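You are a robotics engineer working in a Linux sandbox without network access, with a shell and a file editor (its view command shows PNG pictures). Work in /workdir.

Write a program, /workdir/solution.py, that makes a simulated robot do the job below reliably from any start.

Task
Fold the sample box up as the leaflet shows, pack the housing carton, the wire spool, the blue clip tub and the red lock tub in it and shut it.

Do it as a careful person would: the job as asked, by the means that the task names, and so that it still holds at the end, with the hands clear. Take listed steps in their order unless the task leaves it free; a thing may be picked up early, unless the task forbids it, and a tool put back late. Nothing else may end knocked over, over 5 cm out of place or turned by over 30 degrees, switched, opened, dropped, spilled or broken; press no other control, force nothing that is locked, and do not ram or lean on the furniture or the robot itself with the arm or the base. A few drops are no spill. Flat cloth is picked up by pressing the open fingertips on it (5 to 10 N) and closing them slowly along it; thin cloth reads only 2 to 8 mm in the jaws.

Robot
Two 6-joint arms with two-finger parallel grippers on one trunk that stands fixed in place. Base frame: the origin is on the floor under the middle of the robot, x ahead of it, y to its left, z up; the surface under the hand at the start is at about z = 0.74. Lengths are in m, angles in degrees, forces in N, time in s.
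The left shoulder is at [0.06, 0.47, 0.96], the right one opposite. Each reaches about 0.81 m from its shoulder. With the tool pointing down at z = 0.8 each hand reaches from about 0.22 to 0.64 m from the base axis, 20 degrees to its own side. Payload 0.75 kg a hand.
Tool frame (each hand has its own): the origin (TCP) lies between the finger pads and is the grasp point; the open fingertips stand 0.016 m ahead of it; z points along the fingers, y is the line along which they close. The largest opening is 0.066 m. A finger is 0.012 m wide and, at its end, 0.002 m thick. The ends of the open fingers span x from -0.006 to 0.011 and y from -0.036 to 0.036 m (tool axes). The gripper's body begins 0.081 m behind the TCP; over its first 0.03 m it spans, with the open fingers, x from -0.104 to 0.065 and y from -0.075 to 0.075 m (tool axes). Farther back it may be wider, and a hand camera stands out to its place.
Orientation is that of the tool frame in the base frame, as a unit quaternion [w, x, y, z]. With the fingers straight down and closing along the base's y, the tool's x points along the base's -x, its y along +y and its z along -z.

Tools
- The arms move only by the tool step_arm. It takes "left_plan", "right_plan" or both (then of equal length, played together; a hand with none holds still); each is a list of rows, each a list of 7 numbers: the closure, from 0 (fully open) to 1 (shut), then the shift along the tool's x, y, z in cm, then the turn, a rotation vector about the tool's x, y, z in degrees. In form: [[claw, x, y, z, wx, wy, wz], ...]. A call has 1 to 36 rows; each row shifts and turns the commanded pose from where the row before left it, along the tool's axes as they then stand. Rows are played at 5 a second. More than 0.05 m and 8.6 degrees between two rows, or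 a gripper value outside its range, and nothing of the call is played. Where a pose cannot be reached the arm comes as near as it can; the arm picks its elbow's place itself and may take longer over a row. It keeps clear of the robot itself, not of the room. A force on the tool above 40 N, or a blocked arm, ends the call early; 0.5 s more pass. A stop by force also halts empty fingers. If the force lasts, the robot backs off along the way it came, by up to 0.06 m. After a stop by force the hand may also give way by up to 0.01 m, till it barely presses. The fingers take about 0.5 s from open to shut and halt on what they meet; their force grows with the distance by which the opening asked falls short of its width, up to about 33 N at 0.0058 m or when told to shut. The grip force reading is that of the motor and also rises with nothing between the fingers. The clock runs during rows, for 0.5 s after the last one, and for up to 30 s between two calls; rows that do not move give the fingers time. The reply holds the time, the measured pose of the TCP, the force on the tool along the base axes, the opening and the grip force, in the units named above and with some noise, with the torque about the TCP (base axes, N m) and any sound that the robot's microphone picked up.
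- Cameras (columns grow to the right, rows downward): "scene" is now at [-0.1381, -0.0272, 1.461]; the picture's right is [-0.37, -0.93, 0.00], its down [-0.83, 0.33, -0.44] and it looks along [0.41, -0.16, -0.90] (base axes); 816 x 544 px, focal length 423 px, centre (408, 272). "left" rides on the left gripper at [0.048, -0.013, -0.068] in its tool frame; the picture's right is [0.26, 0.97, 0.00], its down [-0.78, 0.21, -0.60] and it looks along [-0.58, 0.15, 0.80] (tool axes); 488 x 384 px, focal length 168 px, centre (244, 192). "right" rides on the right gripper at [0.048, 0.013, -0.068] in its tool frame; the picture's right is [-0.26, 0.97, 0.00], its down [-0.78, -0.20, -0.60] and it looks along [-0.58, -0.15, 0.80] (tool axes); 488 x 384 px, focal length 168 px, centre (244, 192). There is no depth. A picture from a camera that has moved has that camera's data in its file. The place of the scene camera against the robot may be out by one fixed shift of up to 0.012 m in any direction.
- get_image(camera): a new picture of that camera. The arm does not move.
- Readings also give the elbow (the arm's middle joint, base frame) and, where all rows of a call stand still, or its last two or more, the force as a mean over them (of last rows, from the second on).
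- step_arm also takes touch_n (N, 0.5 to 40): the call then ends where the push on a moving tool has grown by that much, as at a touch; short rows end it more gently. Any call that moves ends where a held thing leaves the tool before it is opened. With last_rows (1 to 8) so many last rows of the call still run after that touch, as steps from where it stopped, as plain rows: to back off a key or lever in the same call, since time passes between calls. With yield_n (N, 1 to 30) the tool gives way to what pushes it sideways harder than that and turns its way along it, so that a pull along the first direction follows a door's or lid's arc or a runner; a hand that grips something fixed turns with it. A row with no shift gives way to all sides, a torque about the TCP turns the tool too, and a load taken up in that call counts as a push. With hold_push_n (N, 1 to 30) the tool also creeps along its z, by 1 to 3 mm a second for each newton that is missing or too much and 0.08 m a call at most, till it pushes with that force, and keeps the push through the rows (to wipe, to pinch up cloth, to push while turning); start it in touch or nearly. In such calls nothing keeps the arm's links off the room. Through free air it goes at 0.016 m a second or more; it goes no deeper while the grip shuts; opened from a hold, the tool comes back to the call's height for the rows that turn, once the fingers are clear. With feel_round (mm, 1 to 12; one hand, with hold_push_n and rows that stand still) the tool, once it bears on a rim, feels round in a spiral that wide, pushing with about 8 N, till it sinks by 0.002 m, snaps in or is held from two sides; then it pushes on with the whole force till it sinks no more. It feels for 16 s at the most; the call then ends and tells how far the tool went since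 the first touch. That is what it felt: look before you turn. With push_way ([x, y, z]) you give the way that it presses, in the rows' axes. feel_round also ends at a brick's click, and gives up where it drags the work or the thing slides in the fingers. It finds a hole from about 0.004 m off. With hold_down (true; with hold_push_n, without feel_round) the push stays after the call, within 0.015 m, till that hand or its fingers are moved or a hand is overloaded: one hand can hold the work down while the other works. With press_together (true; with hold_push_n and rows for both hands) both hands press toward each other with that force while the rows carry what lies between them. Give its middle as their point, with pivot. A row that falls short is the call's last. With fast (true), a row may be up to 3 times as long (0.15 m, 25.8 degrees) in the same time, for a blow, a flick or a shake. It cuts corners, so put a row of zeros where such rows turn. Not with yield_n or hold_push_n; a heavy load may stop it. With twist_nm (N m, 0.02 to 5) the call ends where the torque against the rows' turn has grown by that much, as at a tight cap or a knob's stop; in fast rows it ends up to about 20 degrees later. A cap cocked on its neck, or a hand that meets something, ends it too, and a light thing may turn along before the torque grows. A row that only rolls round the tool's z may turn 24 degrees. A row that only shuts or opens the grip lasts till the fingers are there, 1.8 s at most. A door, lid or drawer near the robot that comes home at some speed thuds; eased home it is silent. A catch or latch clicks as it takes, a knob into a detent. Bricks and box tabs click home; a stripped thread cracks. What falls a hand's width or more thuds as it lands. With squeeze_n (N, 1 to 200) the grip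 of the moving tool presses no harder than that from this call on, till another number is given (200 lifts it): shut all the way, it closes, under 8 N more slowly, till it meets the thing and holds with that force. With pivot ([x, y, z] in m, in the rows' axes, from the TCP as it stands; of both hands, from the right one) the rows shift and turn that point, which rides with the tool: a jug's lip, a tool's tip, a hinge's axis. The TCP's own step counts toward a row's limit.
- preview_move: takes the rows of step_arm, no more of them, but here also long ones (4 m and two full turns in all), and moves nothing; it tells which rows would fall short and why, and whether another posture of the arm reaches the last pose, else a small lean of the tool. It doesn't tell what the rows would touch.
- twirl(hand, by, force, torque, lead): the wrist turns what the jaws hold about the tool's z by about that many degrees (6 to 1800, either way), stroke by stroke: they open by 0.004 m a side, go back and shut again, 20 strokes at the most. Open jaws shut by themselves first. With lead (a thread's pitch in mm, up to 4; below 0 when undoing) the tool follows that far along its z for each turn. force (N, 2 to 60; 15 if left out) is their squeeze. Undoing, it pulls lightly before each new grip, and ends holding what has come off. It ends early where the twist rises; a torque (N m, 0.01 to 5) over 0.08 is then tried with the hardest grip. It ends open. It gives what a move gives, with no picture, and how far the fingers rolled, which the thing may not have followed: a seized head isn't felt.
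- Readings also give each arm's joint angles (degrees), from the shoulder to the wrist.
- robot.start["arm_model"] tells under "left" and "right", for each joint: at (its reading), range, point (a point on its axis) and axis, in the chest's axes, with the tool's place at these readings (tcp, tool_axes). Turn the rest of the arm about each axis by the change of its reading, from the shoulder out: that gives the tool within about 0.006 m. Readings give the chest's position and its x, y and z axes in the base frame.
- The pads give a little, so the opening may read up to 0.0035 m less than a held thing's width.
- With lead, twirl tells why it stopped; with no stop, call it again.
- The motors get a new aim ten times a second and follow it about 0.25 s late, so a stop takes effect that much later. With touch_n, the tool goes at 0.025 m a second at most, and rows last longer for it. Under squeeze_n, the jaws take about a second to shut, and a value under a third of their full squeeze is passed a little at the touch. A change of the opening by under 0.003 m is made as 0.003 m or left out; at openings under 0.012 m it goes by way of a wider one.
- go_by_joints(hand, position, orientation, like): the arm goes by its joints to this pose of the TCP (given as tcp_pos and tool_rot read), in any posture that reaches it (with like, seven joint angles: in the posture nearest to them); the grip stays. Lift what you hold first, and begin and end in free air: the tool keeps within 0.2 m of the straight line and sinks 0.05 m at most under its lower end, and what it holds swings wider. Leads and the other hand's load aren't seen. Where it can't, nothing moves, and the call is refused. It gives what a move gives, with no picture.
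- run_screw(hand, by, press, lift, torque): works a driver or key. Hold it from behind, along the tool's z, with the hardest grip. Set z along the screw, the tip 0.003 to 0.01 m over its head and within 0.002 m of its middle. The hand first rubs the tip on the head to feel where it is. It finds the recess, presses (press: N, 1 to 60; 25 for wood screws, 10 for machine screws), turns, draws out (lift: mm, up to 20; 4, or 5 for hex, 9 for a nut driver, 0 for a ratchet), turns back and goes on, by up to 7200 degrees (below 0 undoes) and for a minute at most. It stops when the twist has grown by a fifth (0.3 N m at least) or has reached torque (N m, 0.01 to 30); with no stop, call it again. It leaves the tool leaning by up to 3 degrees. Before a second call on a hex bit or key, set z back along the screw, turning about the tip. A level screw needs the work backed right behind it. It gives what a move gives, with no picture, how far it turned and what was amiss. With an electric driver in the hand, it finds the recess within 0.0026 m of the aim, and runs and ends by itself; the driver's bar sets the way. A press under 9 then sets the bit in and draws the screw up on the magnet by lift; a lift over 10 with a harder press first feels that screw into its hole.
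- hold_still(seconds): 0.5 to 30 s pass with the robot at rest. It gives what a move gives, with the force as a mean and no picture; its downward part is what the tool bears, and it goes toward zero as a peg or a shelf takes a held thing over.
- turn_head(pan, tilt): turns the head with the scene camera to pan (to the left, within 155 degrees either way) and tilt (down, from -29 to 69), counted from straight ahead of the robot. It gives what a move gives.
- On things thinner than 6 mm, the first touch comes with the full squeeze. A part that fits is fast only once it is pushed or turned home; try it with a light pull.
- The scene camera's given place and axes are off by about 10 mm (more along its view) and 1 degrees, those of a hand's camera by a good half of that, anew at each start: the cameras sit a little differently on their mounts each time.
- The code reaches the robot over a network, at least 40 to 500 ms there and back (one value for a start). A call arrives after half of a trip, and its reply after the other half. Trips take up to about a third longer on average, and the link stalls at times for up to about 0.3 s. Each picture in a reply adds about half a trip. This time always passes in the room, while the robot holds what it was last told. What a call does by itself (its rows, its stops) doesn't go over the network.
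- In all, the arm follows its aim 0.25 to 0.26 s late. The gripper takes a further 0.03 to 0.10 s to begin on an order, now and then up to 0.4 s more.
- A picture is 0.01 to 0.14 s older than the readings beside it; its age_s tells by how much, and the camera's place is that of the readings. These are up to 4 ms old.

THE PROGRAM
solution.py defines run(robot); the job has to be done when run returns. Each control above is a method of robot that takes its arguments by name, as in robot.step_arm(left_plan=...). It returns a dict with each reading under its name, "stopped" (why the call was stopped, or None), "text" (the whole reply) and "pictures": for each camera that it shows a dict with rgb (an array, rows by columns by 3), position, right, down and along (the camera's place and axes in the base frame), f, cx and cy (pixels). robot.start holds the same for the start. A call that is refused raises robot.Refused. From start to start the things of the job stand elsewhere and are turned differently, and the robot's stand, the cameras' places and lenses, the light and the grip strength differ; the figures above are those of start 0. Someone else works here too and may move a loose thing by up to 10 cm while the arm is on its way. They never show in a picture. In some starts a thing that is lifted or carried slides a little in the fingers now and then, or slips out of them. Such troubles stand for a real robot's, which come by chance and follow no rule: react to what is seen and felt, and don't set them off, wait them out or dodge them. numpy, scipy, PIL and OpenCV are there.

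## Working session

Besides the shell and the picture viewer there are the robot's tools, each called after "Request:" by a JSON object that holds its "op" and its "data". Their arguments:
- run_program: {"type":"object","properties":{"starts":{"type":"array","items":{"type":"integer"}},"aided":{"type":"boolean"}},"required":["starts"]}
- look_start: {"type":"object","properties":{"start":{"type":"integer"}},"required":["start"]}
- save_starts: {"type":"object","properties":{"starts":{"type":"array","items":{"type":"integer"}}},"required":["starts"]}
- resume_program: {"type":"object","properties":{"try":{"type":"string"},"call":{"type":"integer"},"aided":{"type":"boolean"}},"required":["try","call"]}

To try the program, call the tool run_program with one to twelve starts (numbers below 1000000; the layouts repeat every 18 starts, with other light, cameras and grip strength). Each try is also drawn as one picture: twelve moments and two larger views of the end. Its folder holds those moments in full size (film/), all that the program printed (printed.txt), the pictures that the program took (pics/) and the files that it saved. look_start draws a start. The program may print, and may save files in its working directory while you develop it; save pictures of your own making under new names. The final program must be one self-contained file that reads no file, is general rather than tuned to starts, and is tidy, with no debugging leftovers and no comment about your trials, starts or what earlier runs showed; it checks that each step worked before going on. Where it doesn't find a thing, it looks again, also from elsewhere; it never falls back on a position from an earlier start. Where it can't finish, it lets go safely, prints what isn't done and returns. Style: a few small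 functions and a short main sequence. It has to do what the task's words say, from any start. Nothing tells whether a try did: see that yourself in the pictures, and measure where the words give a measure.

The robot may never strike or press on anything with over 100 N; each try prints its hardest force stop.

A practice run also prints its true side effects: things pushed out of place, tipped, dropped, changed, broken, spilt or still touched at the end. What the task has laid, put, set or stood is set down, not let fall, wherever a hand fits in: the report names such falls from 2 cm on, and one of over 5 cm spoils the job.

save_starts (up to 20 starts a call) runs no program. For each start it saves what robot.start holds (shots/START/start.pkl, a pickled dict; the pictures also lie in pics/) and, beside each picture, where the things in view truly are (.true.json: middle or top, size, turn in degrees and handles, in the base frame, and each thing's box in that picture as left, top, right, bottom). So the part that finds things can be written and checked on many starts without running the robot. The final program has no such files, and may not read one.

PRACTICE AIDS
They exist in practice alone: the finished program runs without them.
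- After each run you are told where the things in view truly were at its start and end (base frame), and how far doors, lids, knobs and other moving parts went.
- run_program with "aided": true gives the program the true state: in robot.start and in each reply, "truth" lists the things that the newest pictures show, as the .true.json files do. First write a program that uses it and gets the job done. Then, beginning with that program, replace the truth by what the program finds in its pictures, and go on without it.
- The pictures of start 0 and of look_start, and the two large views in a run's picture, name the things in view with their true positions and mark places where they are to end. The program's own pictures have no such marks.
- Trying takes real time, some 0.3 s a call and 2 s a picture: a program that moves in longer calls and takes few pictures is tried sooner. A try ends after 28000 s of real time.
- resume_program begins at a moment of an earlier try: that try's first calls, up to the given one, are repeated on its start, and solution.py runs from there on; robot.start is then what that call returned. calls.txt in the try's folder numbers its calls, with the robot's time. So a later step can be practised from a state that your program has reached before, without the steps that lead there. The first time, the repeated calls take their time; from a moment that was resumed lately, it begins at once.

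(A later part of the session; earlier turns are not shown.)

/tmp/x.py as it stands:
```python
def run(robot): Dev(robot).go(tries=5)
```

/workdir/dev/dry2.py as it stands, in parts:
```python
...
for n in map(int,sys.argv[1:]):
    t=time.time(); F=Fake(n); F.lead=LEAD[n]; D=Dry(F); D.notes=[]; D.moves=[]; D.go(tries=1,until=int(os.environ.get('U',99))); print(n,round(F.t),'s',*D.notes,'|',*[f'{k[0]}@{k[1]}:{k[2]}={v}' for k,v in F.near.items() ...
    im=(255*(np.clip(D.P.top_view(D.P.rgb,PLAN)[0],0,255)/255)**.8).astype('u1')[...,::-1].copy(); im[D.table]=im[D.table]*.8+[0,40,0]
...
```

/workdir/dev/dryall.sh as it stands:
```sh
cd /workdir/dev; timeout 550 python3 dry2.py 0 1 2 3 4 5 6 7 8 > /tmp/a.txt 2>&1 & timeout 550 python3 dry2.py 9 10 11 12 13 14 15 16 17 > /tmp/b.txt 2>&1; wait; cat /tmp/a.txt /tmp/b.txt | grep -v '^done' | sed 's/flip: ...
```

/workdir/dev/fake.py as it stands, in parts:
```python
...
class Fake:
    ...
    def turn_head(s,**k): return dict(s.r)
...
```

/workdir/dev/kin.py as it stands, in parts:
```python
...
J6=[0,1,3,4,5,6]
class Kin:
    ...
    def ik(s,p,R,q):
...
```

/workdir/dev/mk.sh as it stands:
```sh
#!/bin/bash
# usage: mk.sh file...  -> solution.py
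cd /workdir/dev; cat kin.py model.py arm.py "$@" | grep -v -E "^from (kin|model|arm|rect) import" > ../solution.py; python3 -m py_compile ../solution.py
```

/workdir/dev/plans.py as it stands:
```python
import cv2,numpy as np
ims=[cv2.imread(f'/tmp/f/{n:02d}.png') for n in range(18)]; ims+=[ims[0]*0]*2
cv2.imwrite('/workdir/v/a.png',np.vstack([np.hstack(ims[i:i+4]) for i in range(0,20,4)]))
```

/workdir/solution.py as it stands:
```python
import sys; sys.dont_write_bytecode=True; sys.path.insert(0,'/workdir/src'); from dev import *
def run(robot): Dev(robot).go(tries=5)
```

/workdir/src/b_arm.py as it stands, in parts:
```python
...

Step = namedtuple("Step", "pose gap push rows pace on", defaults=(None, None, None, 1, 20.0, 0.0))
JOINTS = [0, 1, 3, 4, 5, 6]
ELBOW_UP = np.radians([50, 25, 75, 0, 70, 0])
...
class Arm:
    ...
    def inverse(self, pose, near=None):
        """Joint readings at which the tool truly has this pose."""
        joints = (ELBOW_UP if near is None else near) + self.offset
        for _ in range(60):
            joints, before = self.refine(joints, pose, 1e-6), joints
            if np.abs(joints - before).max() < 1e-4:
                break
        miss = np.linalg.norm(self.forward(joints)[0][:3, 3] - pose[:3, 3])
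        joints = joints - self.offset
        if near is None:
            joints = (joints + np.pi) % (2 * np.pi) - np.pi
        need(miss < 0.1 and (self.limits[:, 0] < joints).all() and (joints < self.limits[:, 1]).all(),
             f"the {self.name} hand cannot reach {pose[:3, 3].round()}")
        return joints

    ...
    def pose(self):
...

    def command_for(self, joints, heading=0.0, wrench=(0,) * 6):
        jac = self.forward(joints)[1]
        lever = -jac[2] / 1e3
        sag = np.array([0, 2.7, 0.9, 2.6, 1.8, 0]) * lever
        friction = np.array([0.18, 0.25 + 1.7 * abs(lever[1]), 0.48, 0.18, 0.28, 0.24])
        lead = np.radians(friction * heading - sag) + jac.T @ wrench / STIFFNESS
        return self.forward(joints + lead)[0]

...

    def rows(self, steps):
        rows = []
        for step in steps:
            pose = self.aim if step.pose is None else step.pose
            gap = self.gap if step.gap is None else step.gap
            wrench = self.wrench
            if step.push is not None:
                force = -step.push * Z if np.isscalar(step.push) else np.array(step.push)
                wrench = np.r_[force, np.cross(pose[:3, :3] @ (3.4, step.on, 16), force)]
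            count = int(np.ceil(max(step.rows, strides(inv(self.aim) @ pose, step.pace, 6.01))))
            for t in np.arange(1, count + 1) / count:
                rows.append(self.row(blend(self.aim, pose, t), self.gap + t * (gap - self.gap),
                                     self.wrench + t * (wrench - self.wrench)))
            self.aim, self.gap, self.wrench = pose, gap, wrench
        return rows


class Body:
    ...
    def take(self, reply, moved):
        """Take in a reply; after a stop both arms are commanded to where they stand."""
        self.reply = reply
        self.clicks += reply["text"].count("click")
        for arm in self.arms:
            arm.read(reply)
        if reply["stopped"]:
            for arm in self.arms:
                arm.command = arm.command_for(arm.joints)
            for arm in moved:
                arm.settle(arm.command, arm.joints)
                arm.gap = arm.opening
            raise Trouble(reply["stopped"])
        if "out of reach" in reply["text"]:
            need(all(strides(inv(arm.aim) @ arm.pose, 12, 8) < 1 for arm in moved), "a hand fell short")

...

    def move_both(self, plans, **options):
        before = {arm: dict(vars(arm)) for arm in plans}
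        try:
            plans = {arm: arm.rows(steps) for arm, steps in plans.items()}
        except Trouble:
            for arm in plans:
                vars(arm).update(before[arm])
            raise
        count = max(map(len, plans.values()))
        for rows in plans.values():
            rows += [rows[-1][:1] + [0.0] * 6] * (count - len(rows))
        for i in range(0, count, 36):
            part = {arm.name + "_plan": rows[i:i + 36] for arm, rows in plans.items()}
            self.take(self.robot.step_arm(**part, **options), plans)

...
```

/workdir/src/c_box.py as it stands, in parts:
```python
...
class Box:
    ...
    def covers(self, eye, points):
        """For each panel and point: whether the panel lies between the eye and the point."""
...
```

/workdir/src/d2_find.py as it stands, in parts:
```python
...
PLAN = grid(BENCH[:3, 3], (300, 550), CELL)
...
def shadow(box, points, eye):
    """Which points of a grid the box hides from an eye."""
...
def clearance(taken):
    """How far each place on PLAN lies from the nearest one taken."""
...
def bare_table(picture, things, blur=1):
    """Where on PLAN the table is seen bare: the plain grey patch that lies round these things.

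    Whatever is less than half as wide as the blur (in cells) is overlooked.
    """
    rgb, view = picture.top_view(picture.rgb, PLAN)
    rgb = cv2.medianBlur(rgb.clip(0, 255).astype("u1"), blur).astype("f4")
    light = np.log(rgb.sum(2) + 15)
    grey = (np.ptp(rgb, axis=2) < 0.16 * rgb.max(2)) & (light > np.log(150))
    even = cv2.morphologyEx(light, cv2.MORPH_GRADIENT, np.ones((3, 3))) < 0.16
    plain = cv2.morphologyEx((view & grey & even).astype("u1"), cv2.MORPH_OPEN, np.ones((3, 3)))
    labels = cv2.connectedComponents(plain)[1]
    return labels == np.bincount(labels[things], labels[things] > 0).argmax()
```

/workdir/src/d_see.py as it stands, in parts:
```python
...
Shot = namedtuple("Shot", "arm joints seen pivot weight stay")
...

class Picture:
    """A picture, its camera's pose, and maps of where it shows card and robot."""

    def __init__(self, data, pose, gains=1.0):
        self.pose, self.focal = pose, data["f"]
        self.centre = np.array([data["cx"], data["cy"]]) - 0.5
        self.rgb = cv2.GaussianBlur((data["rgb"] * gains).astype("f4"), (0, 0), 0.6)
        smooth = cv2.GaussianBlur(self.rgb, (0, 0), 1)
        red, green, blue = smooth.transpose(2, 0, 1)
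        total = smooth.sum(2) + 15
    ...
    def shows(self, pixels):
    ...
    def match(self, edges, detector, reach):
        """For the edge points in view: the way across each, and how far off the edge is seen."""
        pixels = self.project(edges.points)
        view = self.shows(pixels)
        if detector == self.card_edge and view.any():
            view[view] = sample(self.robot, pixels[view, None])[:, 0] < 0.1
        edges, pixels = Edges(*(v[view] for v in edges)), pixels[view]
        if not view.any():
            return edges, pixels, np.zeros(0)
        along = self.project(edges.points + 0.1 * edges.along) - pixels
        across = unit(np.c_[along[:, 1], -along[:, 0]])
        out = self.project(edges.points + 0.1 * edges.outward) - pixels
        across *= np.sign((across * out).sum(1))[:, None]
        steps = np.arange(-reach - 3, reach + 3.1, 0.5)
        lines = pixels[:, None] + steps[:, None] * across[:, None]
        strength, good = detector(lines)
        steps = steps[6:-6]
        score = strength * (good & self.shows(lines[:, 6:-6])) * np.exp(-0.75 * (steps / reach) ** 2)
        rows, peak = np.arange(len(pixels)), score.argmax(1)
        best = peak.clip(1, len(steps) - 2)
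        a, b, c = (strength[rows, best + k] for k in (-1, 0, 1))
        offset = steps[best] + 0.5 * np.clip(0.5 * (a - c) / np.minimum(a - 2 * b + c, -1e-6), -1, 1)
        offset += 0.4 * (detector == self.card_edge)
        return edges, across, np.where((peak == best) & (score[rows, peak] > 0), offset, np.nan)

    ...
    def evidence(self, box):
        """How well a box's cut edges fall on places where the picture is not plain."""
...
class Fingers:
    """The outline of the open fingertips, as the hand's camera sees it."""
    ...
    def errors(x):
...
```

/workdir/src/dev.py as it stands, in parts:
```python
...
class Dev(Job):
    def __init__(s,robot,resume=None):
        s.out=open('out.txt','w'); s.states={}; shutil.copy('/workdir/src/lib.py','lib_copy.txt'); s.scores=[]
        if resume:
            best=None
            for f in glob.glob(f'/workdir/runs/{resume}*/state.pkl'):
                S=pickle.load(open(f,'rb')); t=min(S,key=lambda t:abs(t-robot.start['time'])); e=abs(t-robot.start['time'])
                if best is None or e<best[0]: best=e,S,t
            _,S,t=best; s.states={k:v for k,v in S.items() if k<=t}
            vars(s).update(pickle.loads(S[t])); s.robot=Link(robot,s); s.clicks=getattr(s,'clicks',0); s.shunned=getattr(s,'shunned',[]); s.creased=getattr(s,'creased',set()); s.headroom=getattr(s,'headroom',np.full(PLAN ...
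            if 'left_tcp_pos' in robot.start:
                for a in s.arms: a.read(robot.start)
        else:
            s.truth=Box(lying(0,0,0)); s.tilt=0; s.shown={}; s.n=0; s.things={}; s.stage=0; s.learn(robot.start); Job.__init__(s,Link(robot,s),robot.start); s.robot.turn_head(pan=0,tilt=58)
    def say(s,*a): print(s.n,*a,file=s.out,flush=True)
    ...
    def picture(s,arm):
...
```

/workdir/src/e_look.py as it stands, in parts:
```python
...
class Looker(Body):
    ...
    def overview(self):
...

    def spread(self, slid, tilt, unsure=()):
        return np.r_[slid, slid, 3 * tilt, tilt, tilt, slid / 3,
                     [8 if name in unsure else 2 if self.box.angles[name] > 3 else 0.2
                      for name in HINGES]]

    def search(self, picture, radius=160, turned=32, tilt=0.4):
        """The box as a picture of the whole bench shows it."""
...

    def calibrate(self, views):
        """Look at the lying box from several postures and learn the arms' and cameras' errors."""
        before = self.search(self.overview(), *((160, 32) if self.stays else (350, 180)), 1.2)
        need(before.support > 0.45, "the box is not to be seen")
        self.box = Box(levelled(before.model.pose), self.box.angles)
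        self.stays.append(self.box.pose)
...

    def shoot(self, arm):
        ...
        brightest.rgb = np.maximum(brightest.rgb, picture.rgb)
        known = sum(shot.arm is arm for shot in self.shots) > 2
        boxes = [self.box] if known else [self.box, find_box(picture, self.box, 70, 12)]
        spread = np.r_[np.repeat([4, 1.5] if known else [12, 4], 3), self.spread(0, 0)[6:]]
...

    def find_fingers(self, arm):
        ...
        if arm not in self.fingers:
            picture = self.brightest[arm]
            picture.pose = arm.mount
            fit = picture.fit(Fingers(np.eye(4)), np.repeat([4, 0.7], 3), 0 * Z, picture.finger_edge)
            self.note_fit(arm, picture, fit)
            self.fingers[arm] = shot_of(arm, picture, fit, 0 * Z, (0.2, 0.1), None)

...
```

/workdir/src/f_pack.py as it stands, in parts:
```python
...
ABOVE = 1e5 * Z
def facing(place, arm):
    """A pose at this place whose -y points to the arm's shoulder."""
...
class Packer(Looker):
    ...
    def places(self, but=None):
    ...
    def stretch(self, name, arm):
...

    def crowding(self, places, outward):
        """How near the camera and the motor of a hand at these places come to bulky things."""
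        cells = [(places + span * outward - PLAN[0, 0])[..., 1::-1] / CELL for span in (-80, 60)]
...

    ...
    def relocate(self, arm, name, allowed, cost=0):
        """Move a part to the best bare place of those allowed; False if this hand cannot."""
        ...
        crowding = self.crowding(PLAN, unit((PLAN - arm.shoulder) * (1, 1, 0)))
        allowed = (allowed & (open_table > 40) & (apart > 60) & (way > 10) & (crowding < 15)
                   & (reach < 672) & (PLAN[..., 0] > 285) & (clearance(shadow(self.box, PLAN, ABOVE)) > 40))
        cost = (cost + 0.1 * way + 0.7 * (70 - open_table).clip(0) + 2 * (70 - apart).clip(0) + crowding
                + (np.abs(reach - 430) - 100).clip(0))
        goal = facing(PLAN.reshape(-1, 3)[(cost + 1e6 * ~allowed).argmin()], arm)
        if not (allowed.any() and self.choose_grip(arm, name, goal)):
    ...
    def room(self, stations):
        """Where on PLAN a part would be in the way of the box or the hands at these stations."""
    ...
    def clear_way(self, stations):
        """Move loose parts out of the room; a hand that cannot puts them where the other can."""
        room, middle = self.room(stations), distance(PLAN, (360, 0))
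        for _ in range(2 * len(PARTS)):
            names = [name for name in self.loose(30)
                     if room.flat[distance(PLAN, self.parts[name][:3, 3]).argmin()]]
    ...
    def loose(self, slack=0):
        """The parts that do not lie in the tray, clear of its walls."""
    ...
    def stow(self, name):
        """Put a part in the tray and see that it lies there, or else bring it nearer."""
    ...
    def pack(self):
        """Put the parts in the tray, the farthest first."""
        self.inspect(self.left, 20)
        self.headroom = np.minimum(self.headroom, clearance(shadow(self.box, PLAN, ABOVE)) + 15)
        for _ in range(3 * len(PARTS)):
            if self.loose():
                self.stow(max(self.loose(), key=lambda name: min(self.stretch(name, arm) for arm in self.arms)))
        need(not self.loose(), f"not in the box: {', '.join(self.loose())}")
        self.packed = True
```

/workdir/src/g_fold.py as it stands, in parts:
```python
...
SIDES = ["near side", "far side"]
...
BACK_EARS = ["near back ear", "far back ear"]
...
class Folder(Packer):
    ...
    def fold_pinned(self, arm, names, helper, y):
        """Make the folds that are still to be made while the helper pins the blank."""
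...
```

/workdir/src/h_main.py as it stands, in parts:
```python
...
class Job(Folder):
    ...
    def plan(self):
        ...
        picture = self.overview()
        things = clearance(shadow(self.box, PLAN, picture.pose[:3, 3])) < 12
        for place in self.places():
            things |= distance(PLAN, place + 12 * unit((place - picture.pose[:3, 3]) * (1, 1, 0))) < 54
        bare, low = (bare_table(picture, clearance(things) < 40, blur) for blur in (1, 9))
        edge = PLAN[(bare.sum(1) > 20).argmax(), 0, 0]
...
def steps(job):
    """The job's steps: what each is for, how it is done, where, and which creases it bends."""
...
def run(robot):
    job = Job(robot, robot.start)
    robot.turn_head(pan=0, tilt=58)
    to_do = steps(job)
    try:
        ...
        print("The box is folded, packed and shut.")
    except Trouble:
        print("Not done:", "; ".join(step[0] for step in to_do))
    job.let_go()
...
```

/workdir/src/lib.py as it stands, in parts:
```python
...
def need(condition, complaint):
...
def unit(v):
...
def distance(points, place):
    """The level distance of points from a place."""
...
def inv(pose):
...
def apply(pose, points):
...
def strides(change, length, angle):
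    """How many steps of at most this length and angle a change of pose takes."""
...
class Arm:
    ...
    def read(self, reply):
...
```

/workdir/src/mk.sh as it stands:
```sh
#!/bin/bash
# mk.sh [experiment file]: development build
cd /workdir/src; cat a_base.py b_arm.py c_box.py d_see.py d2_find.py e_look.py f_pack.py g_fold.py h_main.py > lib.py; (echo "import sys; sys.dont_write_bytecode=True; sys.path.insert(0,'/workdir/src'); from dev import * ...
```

```bash
cd /workdir; cp src/f_pack.py /tmp/f_pack_old.py; python3 - <<'P'
p='src/f_pack.py'; s=open(p).read()
s=s.replace("self.stow(max(self.loose(), key=lambda name: min(self.stretch(name, arm) for arm in self.arms)))","self.stow(self.loose()[0])")
s=s.replace('"""Put the parts in the tray, the farthest first."""','"""Put the parts in the tray, one after the other."""')
open(p,'w').write(s)
P
bash src/mk.sh /tmp/x.py; bash dev/dryall.sh 2>&1 | cut -c1-260
```

```text
0 738 s lrlt0 lhc22 lws22 lhc22 lws22 rbct0 lrlt0 | calibrate@1718:plat=1 move_part@1094:tester=4 pick@32:tester=5 move_part@1142:tester=5 cpu 16
1 717 s lws0 lbct0 lhc12 lws12 lbct0 lrlt22 | cpu 15
2 763 s lviews5 lbct0 lhc12 lws30 rrlt30 lhc22 lws22 lbct0 rrlt0 | cpu 17
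3 717 s lhc0 lbct0 lhc12 lws22 lbct0 lrlt0 | cpu 15
4 701 s lhc0 lhc12 lws12 lbct12 lrlt0 | cpu 14
5 734 s lws0 lbct0 lrlt0 lhc12 lws12 lbct0 lrlt0 | calibrate@1718:plat=1 pick@32:tester=15 move_part@1142:tester=15 cpu 16
6 728 s lrlt0 lws12 lhc12 lws12 lbct0 lrlt0 | calibrate@1718:plat=1 cpu 16
7 757 s lrlt0 lws0 rhc0 rhc0 lws12 lbct12 lrlt0 | cpu 16
8 693 s lhc12 lws12 lbct12 lrlt22 | cpu 14
9 723 s lviews5 lbct0 lhc12 lhc12 rws22 lbct12 lrlt0 | move_part@1094:tester=7 pick@32:tester=-2 move_part@1142:tester=-2 cpu 15
10 735 s lws0 lrlt0 lbct0 lhc12 lws12 lbct0 lrlt0 | calibrate@1718:plat=-7 move_part@1094:tester=16 pick@32:tester=8 move_part@1142:tester=8 cpu 15
11 738 s lws0 lbct0 lrlt12 lhc12 lws12 lbct0 lrlt12 | pick@32:tester=18 move_part@1142:tester=18 cpu 15
12 728 s lrlt0 lbct0 lhc12 lws12 lbct0 lrlt0 | pick@32:tester=15 move_part@1142:tester=15 cpu 15
13 735 s lrlt0 lhc0 lws12 lhc12 lws12 lbct12 lrlt0 | calibrate@1718:plat=1 move_part@1094:tester=14 pick@32:tester=15 move_part@1142:tester=15 cpu 15
14 736 s lrlt0 lbct0 lws12 lhc12 lws12 lbct0 lrlt0 | calibrate@1718:plat=1 move_part@1094:tester=14 pick@32:tester=15 move_part@1142:tester=15 cpu 16
15 681 s lhc12 lws12 lbct0 lrlt0 | cpu 16
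16 755 s lhc12 lws22 lhc12 lws22 rbct37 rbct0 lrlt30 lrlt0 | pick@32:tester=-3 move_part@1094:tester=-3 cpu 18
17 711 s lbct0 lhc12 lws22 lbct0 lrlt0 | cpu 13
```

```bash
cd /workdir/src; for f in a_base b_arm c_box d_see d2_find e_look f_pack g_fold h_main; do awk -v f=$f 'length>100{print f":"NR": "length": "$0}' $f.py; done; python3 -c "import pyflakes" ; python3 -c "import pycodestyle"
```

```text
b_arm:75: 102:         need(miss < 0.1 and (self.limits[:, 0] < joints).all() and (joints < self.limits[:, 1]).all(),
b_arm:155: 104:             need(all(strides(inv(arm.aim) @ arm.pose, 12, 8) < 1 for arm in moved), "a hand fell short")
c_box:109: 106:         seen = ~self.covers(eye, points).any(0) & np.where(crease[:, 0], free, np.abs(facing[:, 0]) > 0.1)
d_see:31: 104:         self.rough = cv2.morphologyEx(np.log(self.rgb + 15), cv2.MORPH_GRADIENT, np.ones((3, 3))).max(2)
d_see:69: 101:         score = strength * (good & self.shows(lines[:, 6:-6])) * np.exp(-0.75 * (steps / reach) ** 2)
d_see:73: 101:         offset = steps[best] + 0.5 * np.clip(0.5 * (a - c) / np.minimum(a - 2 * b + c, -1e-6), -1, 1)
d_see:192: 101:     return Shot(arm, arm.joints, inv(fit.model.pose) @ picture.pose, apply(inv(picture.pose), pivot),
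e_look:32: 107:     return max(fits, key=lambda fit: picture.evidence(fit.model) + 40 * fit.support + 4 * (fit is fits[0]))
e_look:46: 106: LID_RESTS = maybe("back, lid", (0, 0), (14, 2), (16, 26), (36, 3), (45, 25), (45, 45), (88, 75), (88, 92))
e_look:127: 106:             need(sum(shot.arm is arm for shot in self.shots) > 2, f"the {arm.name} camera saw too little")
e_look:151: 101:             fit = picture.fit(Fingers(np.eye(4)), np.repeat([4, 0.7], 3), 0 * Z, picture.finger_edge)
f_pack:119: 108:                    & (reach < 672) & (PLAN[..., 0] > 285) & (clearance(shadow(self.box, PLAN, ABOVE)) > 40))
f_pack:120: 104:         cost = (cost + 0.1 * way + 0.7 * (70 - open_table).clip(0) + 2 * (70 - apart).clip(0) + crowding
f_pack:146: 114:             need(any(self.relocate(arm, name, *where) for where in [[clearance(room) > 14], [middle < 90, middle]]
f_pack:157: 103:         """A free place in the tray, as far from the arm as may be, and how the hand may lean there."""
g_fold:42: 106:         need(CARD * layers - 2.3 < arm.opening < 1.5 + 3.6 * layers, f"the {arm.name} hand lost the card")
g_fold:55: 104:         self.move(arm, *[Step(held(angle), push=push) for angle in sweep(start, most)], Step(rows=rows))
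g_fold:123: 104:             x, _, z = apply(inv(self.box.frame(name, 0)) @ arm.pose, (0, -camera * arm.opening / 2, 16))
g_fold:131: 105:             self.move(arm, Step(push=10, on=-0.45 * camera * arm.opening), Step(gap=arm.opening, push=4),
g_fold:135: 101:                   Step(hand(x, 0, lean, gap) @ shift(z=-14), gap, rows=2), Step(hand(x, 50, 0, gap)))
g_fold:139: 101:         """Close the jaws on a slightly raised wall, which stands it up; returns the grip's reach."""
g_fold:153: 101:         """Work a side wall up from the table, fold it over and take the box on to the goal by it."""
g_fold:157: 103:         over = self.box.frame(name, 0) @ shift(25, along, 45 + self.box.angles[name] / 3) @ tip(camera)
g_fold:175: 104:         """Roll a side wall over by its rim; the upper finger presses it on, so that it stays square."""
g_fold:189: 105:         self.move(arm, pressing(144), pressing(130), Step(held(130, camera), 0, 2, rows=2), Step(rows=2),
g_fold:261: 101:                         left: [Step(rows=3), self.pushing(20, 4, 4, 42, 0, 1, 35)._replace(rows=6)]})
g_fold:262: 104:         self.move(left, *[self.pushing(a, 5, 4, 42, 0, a / 30, 35) for a in (32, 45, 60)], Step(rows=5),
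g_fold:277: 106:         self.move(left, Step(self.at_front(115, 20, 40, 0), 0, pace=12), self.pushing(22, 1, 1, 40, 0, 0),
g_fold:300: 112:             for x, z, force in [(-8, 25, 4), (-8, 21, 8), (-8, 18, 11), (-8, 15, 7), (-8, 13, 2), (-15, 14, 0)]:
g_fold:303: 101:                         left: [Step(self.at_front(x, z, 0, 22), push=force * (outward - Z), rows=4)],
g_fold:360: 106:         self.move_both({left: [Step(tipped(angle) @ grip) for angle, *_ in way] + [Step(push=12, rows=2)],
g_fold:366: 103:         self.move(right, *[Step(flap(*angles, camera)) for angles in between(upright, (0, 42, 8), 11)])
g_fold:377: 102:             return pinching(self.box.bent(**angles).frame(name, angle), 31, 121 * up, camera, 74 * up)
g_fold:403: 103:         self.move(arm, *[Step(held(*angles, camera)) for angles in between(resting(), (3, 0, 80), 13)])
g_fold:405: 106:         self.move(arm, *[Step(held(*angles, camera)) for angles in between((3, 0, 120), (28, 4, 72), 11)])
g_fold:457: 104:             return Step(self.poking("flap", reach, 2.5, 45, back=90, lid=lid, flap=angle), 0, 0, pace=8)
g_fold:467: 101:         self.move(left, Step(gap=0), Step(anchor, pace=10), Step(push=-3 * outward - 14 * Z, rows=3))
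g_fold:469: 109:         self.move(right, Step(outside, 0, pace=12), Step(start, pace=10), *lid(0), *lid(1), *lid(2), *lid(3))
g_fold:493: 110:                   Step(rows=25), Step(push=0), Step(shift(z=15) @ seam, pace=3), Step(shift(z=70) @ seam, 60))
g_fold:496: 101:         self.jump(right, self.box.pose @ shift(50, -130, 150) @ turn(Z, -15) @ turn(X, 55) @ tip(-1))
g_fold:499: 101:         need(self.box.angles["back"] + self.box.angles["lid"] > 174 and self.box.angles["flap"] > 60,
h_main:28: 103:             things |= distance(PLAN, place + 12 * unit((place - picture.pose[:3, 3]) * (1, 1, 0))) < 54
h_main:71: 109:          lambda: job.fold_pinned(job.right, SIDES + BACK_EARS, job.left, 160), 2, *map(any_rest, BACK_EARS)),Traceback (most recent call last):
  File "<string>", line 1, in <module>
    import pyflakes
ModuleNotFoundError: No module named 'pyflakes'
Traceback (most recent call last):
  File "<string>", line 1, in <module>
    import pycodestyle
ModuleNotFoundError: No module named 'pycodestyle'
```

```bash
cd /workdir; cat dev/fake.py | cut -c1-240; mkdir -p keep/src_c11; cp src/*.py keep/src_c11/
```

```text
import sys,pickle,json,numpy as np,runpy,os
sys.path.insert(0,'/workdir/dev'); sys.path.insert(0,'/workdir/src'); sys.dont_write_bytecode=True
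from kin import *
import lib
HB=[((-104,-75,-150),(65,75,-81)),((-8,-20,-81),(16,20,16)),((-40,-40,-240),(40,40,-150)),((40,-36,-95),(68,36,-52))]
def grid(a,b): return np.stack(np.meshgrid(*[np.linspace(u,v,9) for u,v in zip(a,b)]),-1).reshape(-1,3)
HP=np.r_[grid(*HB[0]),grid(*HB[1]),grid(*HB[2]),grid(*HB[3])]; NB=729
HT=np.r_[grid((-35,-75,-150),(35,75,-81)),grid((-104,-30,-150),(0,30,-81)),grid((-8,-45,-81),(16,45,-20)),grid((40,-42,-95),(68,16,-52))]
def box_d(p,a,b):
    e=np.maximum(a-p,p-b); return (np.linalg.norm(np.maximum(e,0),axis=1)+np.minimum(e.max(1),0)).min()
class Fake:
    """kinematics only; pictures are flat renderings of the program's own idea of the box"""
    class Refused(Exception): pass
    def __init__(s,n):
        s.start=pickle.load(open(f'/workdir/shots/{n}/start.pkl','rb')); d=json.load(open(f'/workdir/shots/{n}/pics/000_scene.true.json')); s.start['truth']=d if isinstance(d,list) else d['things']
        s.r=dict(s.start)|{'text':'','stopped':None}; s.K={h:Kin(s.start['arm_model'][h]) for h in ('left','right')}; s.t=0; s.lead=(900,900); s.near={}; s.Q={h:[] for h in s.K}
        s.mount={h:lib.inv(s.tool(h))@lib.camera_pose(s.start['pictures'][h]) for h in s.K}
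    def tool(s,h): return lib.pose_of(qmat(s.r[h+'_tool_rot']),1e3*np.array(s.r[h+'_tcp_pos']))
    def put(s,h,p,R,like=None):
        q,e=s.K[h].ik(p,R,np.radians(like or s.r[h+'_joint angles'])[J6]); s.Q[h].append(np.degrees(q))
        s.r.update({h+'_tcp_pos':list(p),h+'_tool_rot':quat(R),h+'_joint angles':list(np.degrees(np.insert(q,2,0)))})
    def check(s):
        f=sys._getframe(1)
        while f.f_code.co_name in('move','move_both','jump','f','step_arm','go_by_joints'): f=f.f_back
        T={h:s.tool(h) for h in s.K}; d={}
        for a,b in(('left','right'),('right','left')):
            p=lib.apply(T[a],HP); q=lib.apply(lib.inv(T[b]),p)
            d['hands']=min(d.get('hands',1e9),*[box_d(q,*B) for B in HB]); d['plat']=min(d.get('plat',1e9),box_d(p,(-500,-900,0),(175,900,845))); d['table']=min(d.get('table',1e9),p[:NB,2].min()-740); x,y=s.lead; d['tester']=min(d.get('test
        if os.environ.get('V') and d['plat']<-30: print(d,[(T[h][:3,3].round(),T[h][:3,2].round(2)) for h in T])
        for k,v in d.items():
            if v<(25 if k=="hands" else 20): key=(f.f_code.co_name,f.f_back.f_lineno,k); s.near[key]=min(s.near.get(key,1e9),round(v))
    def go_by_joints(s,hand,position,orientation,like=None): s.put(hand,np.array(position),qmat(orientation),like); s.t+=2; s.check(); return dict(s.r)
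    def step_arm(s,left_plan=None,right_plan=None,**k):
        for i in range(len(left_plan or right_plan)):
            s.check()
            for h,row in [(h,pl[i]) for h,pl in (('left',left_plan),('right',right_plan)) if pl]:
                assert np.linalg.norm(row[1:4])<=5 and np.linalg.norm(row[4:])<=8.6 and 0<=row[0]<=1,row
                R=qmat(s.r[h+'_tool_rot']); s.put(h,s.r[h+'_tcp_pos']+R@row[1:4]/100,R@rv(np.radians(row[4:]))); s.r[h+'_opening']=.066*(1-row[0]) if row[0]<1 else getattr(s,'width',.045)
        s.t+=len(left_plan or right_plan)*.2+.8; return dict(s.r)
    def get_image(s,camera):
        d=dict(s.start['pictures'][camera])
        if camera!='scene':
            C=s.tool(camera)@s.mount[camera]; d.update(position=C[:3,3]/1e3,right=C[:3,0],down=C[:3,1],along=C[:3,2])
            b=[x for x in s.r['truth'] if x['name']=='sample box'][0]; B=lib.Box(lib.lying(b['centre'][0]*1e3,b['centre'][1]*1e3,b['yaw']+180))
            v,u=np.mgrid[:384,:488]; ray=np.c_[(u.ravel()+.5-d['cx'])/d['f'],(v.ravel()+.5-d['cy'])/d['f'],np.ones(u.size)]
            m=B.covers(C[:3,3],lib.apply(C,ray*900)).any(0).reshape(384,488); d['rgb']=np.where(m[...,None],[140,113,82],[105,105,105]).astype('u1')
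        return dict(pictures={camera:d},truth=s.r['truth'])
    def turn_head(s,**k): return dict(s.r)
    def hold_still(s,**k): return dict(s.r)
if __name__=='__main__':
    os.makedirs('/tmp/f',exist_ok=True); os.chdir('/tmp/f'); F=Fake(int(sys.argv[1]) if len(sys.argv)>1 else 17); runpy.run_path('/workdir/solution.py')['run'](F)
    print('ok',round(F.t),'s',F.near)
    for h,Q in F.Q.items():
        if Q: print(h,np.min(Q,0).round(),np.max(Q,0).round())
```

```bash
cd /workdir; python3 - <<'P'
p='dev/fake.py'; s=open(p).read()
s=s.replace("s.K[h].ik(p,R,np.radians(like or s.r[h+'_joint angles'])[J6]); s.Q[h].append(np.degrees(q))","s.K[h].ik(p,R,np.radians(like or s.r[h+'_joint angles'])[J6]); s.Q[h].append(np.degrees(q)); s.sum=getattr(s,'sum',0)+float(np.abs(q).sum()+s.r[h+'_opening']*10)")
open(p,'w').write(s)
p='dev/dry2.py'; s=open(p).read()
s=s.replace("print(n,round(F.t),'s',","print(n,round(F.t),'s',round(F.sum,4),")
open(p,'w').write(s)
P
cd dev; python3 dry2.py 2 7 16 2>&1 | cut -c1-200 | tee /tmp/ref.txt
```

```text
done 11 0
2 763 s 12522.5161 lviews5 lbct0 lhc12 lws30 rrlt30 lhc22 lws22 lbct0 rrlt0 | cpu 16
done 11 0
7 757 s 12475.3859 lrlt0 lws0 rhc0 rhc0 lws12 lbct12 lrlt0 | cpu 15
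done 11 0
16 755 s 12434.6866 lhc12 lws22 lhc12 lws22 rbct37 rbct0 lrlt30 lrlt0 | pick@32:tester=-3 move_part@1094:tester=-3 cpu 17
```

```bash
cd /workdir/src; cat > /tmp/ed.py <<'P'
def edit(path, *pairs):
    s=open(path).read()
    for a,b in pairs:
        assert s.count(a)==1,(path,s.count(a),a)
        s=s.replace(a,b)
    open(path,'w').write(s)
P
python3 - <<'P'
import sys; sys.path.insert(0,'/tmp')
from ed import edit
edit('b_arm.py',
("""        need(miss < 0.1 and (self.limits[:, 0] < joints).all() and (joints < self.limits[:, 1]).all(),
             f"the {self.name} hand cannot reach {pose[:3, 3].round()}")
""","""        allowed = (self.limits[:, 0] < joints) & (joints < self.limits[:, 1])
        need(miss < 0.1 and allowed.all(), f"the {self.name} hand cannot reach {pose[:3, 3].round()}")
""".replace('hand cannot reach {pose[:3, 3].round()}','hand cannot reach its place')),
("""            need(all(strides(inv(arm.aim) @ arm.pose, 12, 8) < 1 for arm in moved), "a hand fell short")
""","""            for arm in moved:
                need(strides(inv(arm.aim) @ arm.pose, 12, 8) < 1, f"the {arm.name} hand fell short")
"""),
("""Step = namedtuple("Step", "pose gap push rows pace on", defaults=(None, None, None, 1, 20.0, 0.0))
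""","""# A leg of a hand's move: its pose, opening and push at the end (N; downward or a vector), the
# least number of rows, the most mm in a row, and where across the jaws the push acts.
Step = namedtuple("Step", "pose gap push rows pace on", defaults=(None, None, None, 1, 20.0, 0.0))
"""),
("""    def command_for(self, joints, heading=0.0, wrench=(0,) * 6):
""","""    def command_for(self, joints, heading=0.0, wrench=(0,) * 6):
        \"\"\"The pose to command so that the soft joints come to rest at these readings.\"\"\"
"""),
("""    def rows(self, steps):
""","""    def rows(self, steps):
        \"\"\"The rows of step_arm that take the hand through these steps.\"\"\"
"""),
("""    def move_both(self, plans, **options):
""","""    def move_both(self, plans, **options):
        \"\"\"Play each arm's steps; nothing moves unless all of them can be reached.\"\"\"
"""),
)
edit('c_box.py',
("""        seen = ~self.covers(eye, points).any(0) & np.where(crease[:, 0], free, np.abs(facing[:, 0]) > 0.1)
""","""        distinct = np.where(crease[:, 0], free, np.abs(facing[:, 0]) > 0.1)
        seen = distinct & ~self.covers(eye, points).any(0)
"""))
edit('d_see.py',
("""        self.rough = cv2.morphologyEx(np.log(self.rgb + 15), cv2.MORPH_GRADIENT, np.ones((3, 3))).max(2)
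""","""        self.rough = contrast(np.log(self.rgb + 15)).max(2)
"""),
("""class Picture:
""","""def contrast(image):
    return cv2.morphologyEx(image, cv2.MORPH_GRADIENT, np.ones((3, 3)))


class Picture:
"""),
("""        steps = steps[6:-6]
        score = strength * (good & self.shows(lines[:, 6:-6])) * np.exp(-0.75 * (steps / reach) ** 2)
""","""        steps, good = steps[6:-6], good & self.shows(lines[:, 6:-6])
        score = strength * good * np.exp(-0.75 * (steps / reach) ** 2)
"""),
("""        offset = steps[best] + 0.5 * np.clip(0.5 * (a - c) / np.minimum(a - 2 * b + c, -1e-6), -1, 1)
        offset += 0.4 * (detector == self.card_edge)
""","""        vertex = np.clip(0.5 * (a - c) / np.minimum(a - 2 * b + c, -1e-6), -1, 1)
        offset = steps[best] + 0.5 * vertex + 0.4 * (detector == self.card_edge)
"""),
("""    return Shot(arm, arm.joints, inv(fit.model.pose) @ picture.pose, apply(inv(picture.pose), pivot),
                np.linalg.inv(np.linalg.cholesky(cover)), stay)
""","""    return Shot(arm, arm.joints, inv(fit.model.pose) @ picture.pose,
                apply(inv(picture.pose), pivot), np.linalg.inv(np.linalg.cholesky(cover)), stay)
"""))
edit('d2_find.py',
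("""    even = cv2.morphologyEx(light, cv2.MORPH_GRADIENT, np.ones((3, 3))) < 0.16
""","""    even = contrast(light) < 0.16
"""))
edit('e_look.py',
("""    return max(fits, key=lambda fit: picture.evidence(fit.model) + 40 * fit.support + 4 * (fit is fits[0]))
""","""    scores = [picture.evidence(fit.model) + 40 * fit.support for fit in fits]
    scores[0] += 4
    return fits[np.argmax(scores)]
"""),
("""(45, 25), (45, 45), (88, 75), (88, 92))""","""(45, 25), (45, 45),
                  (88, 75), (88, 92))"""),
("""    def calibrate(self, views):
        \"\"\"Look at the lying box from several postures and learn the arms' and cameras' errors.\"\"\"
        before = self.search(self.overview(), *((160, 32) if self.stays else (350, 180)), 1.2)
        need(before.support > 0.45, "the box is not to be seen")
""","""    def look_round(self):
        \"\"\"Look for the box all over the bench, with the head turned one way after the other.\"\"\"
        for pan in 0, -20, 20:
            self.robot.turn_head(pan=pan, tilt=58)
            fit = self.search(self.overview(), 350, 180, 1.2)
            if fit.support > 0.45:
                break
        return fit

    def shot_count(self, arm):
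        return sum(shot.arm is arm for shot in self.shots)

    def calibrate(self, views):
        \"\"\"Look at the lying box from several postures and learn the arms' and cameras' errors.\"\"\"
        before = self.search(self.overview(), tilt=1.2) if self.stays else self.look_round()
        need(before.support > 0.45, "the box is not to be seen")
"""),
("""            need(sum(shot.arm is arm for shot in self.shots) > 2, f"the {arm.name} camera saw too little")
""","""            need(self.shot_count(arm) > 2, f"the {arm.name} camera saw too little")
"""),
("""        known = sum(shot.arm is arm for shot in self.shots) > 2
""","""        known = self.shot_count(arm) > 2
"""),
("""            picture = self.brightest[arm]
            picture.pose = arm.mount
            fit = picture.fit(Fingers(np.eye(4)), np.repeat([4, 0.7], 3), 0 * Z, picture.finger_edge)
""","""            picture, spread = self.brightest[arm], np.repeat([4, 0.7], 3)
            picture.pose = arm.mount
            fit = picture.fit(Fingers(np.eye(4)), spread, 0 * Z, picture.finger_edge)
"""),
("""    def spread(self, slid, tilt, unsure=()):
""","""    def spread(self, slid, tilt, unsure=()):
        \"\"\"How far the box's pose and each crease may differ from what is known of them.\"\"\"
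"""))
edit('f_pack.py',
("""        allowed = (allowed & (open_table > 40) & (apart > 60) & (way > 10) & (crowding < 15)
                   & (reach < 672) & (PLAN[..., 0] > 285) & (clearance(shadow(self.box, PLAN, ABOVE)) > 40))
        cost = (cost + 0.1 * way + 0.7 * (70 - open_table).clip(0) + 2 * (70 - apart).clip(0) + crowding
                + (np.abs(reach - 430) - 100).clip(0))
""","""        allowed = (allowed & (open_table > 40) & (apart > 60) & (way > 10) & (crowding < 15)
                   & (reach < 672) & (PLAN[..., 0] > 285) & (self.off_box() > 40))
        cost = (cost + 0.1 * way + 0.7 * (70 - open_table).clip(0) + 2 * (70 - apart).clip(0)
                + crowding + (np.abs(reach - 430) - 100).clip(0))
"""),
("""    def crowding(self, places, outward):
""","""    def off_box(self):
        return clearance(shadow(self.box, PLAN, ABOVE))

    def crowding(self, places, outward):
"""),
("""clearance(shadow(self.box, PLAN, ABOVE)) + 15)""","""self.off_box() + 15)"""),
("""        room, middle = self.room(stations), distance(PLAN, (360, 0))
""","""        room, middle = self.room(stations), distance(PLAN, (360, 0))
        choices = list(product([[clearance(room) > 14], [middle < 90, middle]], self.arms))
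"""),
("""            need(any(self.relocate(arm, name, *where) for where in [[clearance(room) > 14], [middle < 90, middle]]
                     for arm in self.arms), f"there is no room for the {name}")
""","""            need(any(self.relocate(arm, name, *where) for where, arm in choices),
                 f"there is no room for the {name}")
"""),
('''"""A free place in the tray, as far from the arm as may be, and how the hand may lean there."""''','''"""The free place in the tray farthest from the arm, and how the hand may lean there."""'''),
("""            if self.loose():
                self.stow(self.loose()[0])
""","""            for name in self.loose()[:1]:
                self.stow(name)
""".replace("for name in self.loose()[:1]:\n                self.stow(name)","if self.loose():\n                self.stow(self.loose()[0])")),
)
edit('h_main.py',
("""        things = clearance(shadow(self.box, PLAN, picture.pose[:3, 3])) < 12
        for place in self.places():
            things |= distance(PLAN, place + 12 * unit((place - picture.pose[:3, 3]) * (1, 1, 0))) < 54
""","""        eye = picture.pose[:3, 3]
        things = clearance(shadow(self.box, PLAN, eye)) < 12
        for place in self.places():
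            things |= distance(PLAN, place + 12 * unit((place - eye) * (1, 1, 0))) < 54
"""),
("""         lambda: job.fold_pinned(job.right, SIDES + BACK_EARS, job.left, 160), 2, *map(any_rest, BACK_EARS)),
""","""         lambda: job.fold_pinned(job.right, SIDES + BACK_EARS, job.left, 160),
         2, *map(any_rest, BACK_EARS)),
"""),
("""    robot.turn_head(pan=0, tilt=58)
""",""),
("""    except Trouble:
        print("Not done""","""    except (Trouble, robot.Refused):
        print("Not done"""))
edit('dev.py',("; s.robot.turn_head(pan=0,tilt=58)",""))
P
grep -n "" g_fold.py | sed -n 100,135p
```

```text
100:            else:
101:                self.slide(goal)
102:            self.take_stock()
103:        raise Trouble("the box could not be moved")
104:
105:    # the side walls
106:
107:    def flip(self, arm, name, along, camera):
108:        """Pin the crease with one finger, squeeze the panel's edge with the other, roll it up."""
109:        rest = self.box.angles[name]
110:        press, most, squeeze, inset, rolls = ((21, 29, 12, 2.5, (3, 10, 18, 30)) if rest < 8 else
111:                                              (16, 22, 9, 7, between(-3, min(45, 62 - rest), 3)))
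112:        gap = length_of(name) + inset + 6.5
113:
114:        def hand(x, z, lean, gap):
115:            crease = self.box.frame(name, 0) @ shift(x, along, z + CARD / 2)
116:            return crease @ turn(Y, -lean) @ tip(camera, -gap / 2)
117:
118:        x, lean = -inset, 0
119:        with suppress(Trouble):
120:            self.move(arm, Step(hand(x, 0, -3.2, gap), gap, pace=9),
121:                      Step(push=press, on=-camera * gap / 5, rows=2))
122:            self.move(arm, Step(gap=0), Step(rows=2), squeeze_n=squeeze)
123:            x, _, z = apply(inv(self.box.frame(name, 0)) @ arm.pose, (0, -camera * arm.opening / 2, 16))
124:            for lean in rolls:
125:                press = min(press, most - lean / 4)
126:                self.move(arm, Step(hand(x, z - CARD / 2, lean, arm.opening), push=press,
127:                                    on=-0.45 * camera * arm.opening, rows=3))
128:                press = max(10, press + 25 - arm.force)
129:                if arm.opening < length_of(name) * cos(rest) + inset - 12:
130:                    break
131:            self.move(arm, Step(push=10, on=-0.45 * camera * arm.opening), Step(gap=arm.opening, push=4),
132:                      Step(rows=1))
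133:        arm.gap, gap = arm.opening, min(OPEN, arm.opening + 16)
134:        self.move(arm, Step(hand(x, 0, lean, gap - 10) @ shift(z=-5), gap - 10, push=0, rows=2),
135:                  Step(hand(x, 0, lean, gap) @ shift(z=-14), gap, rows=2), Step(hand(x, 50, 0, gap)))
```

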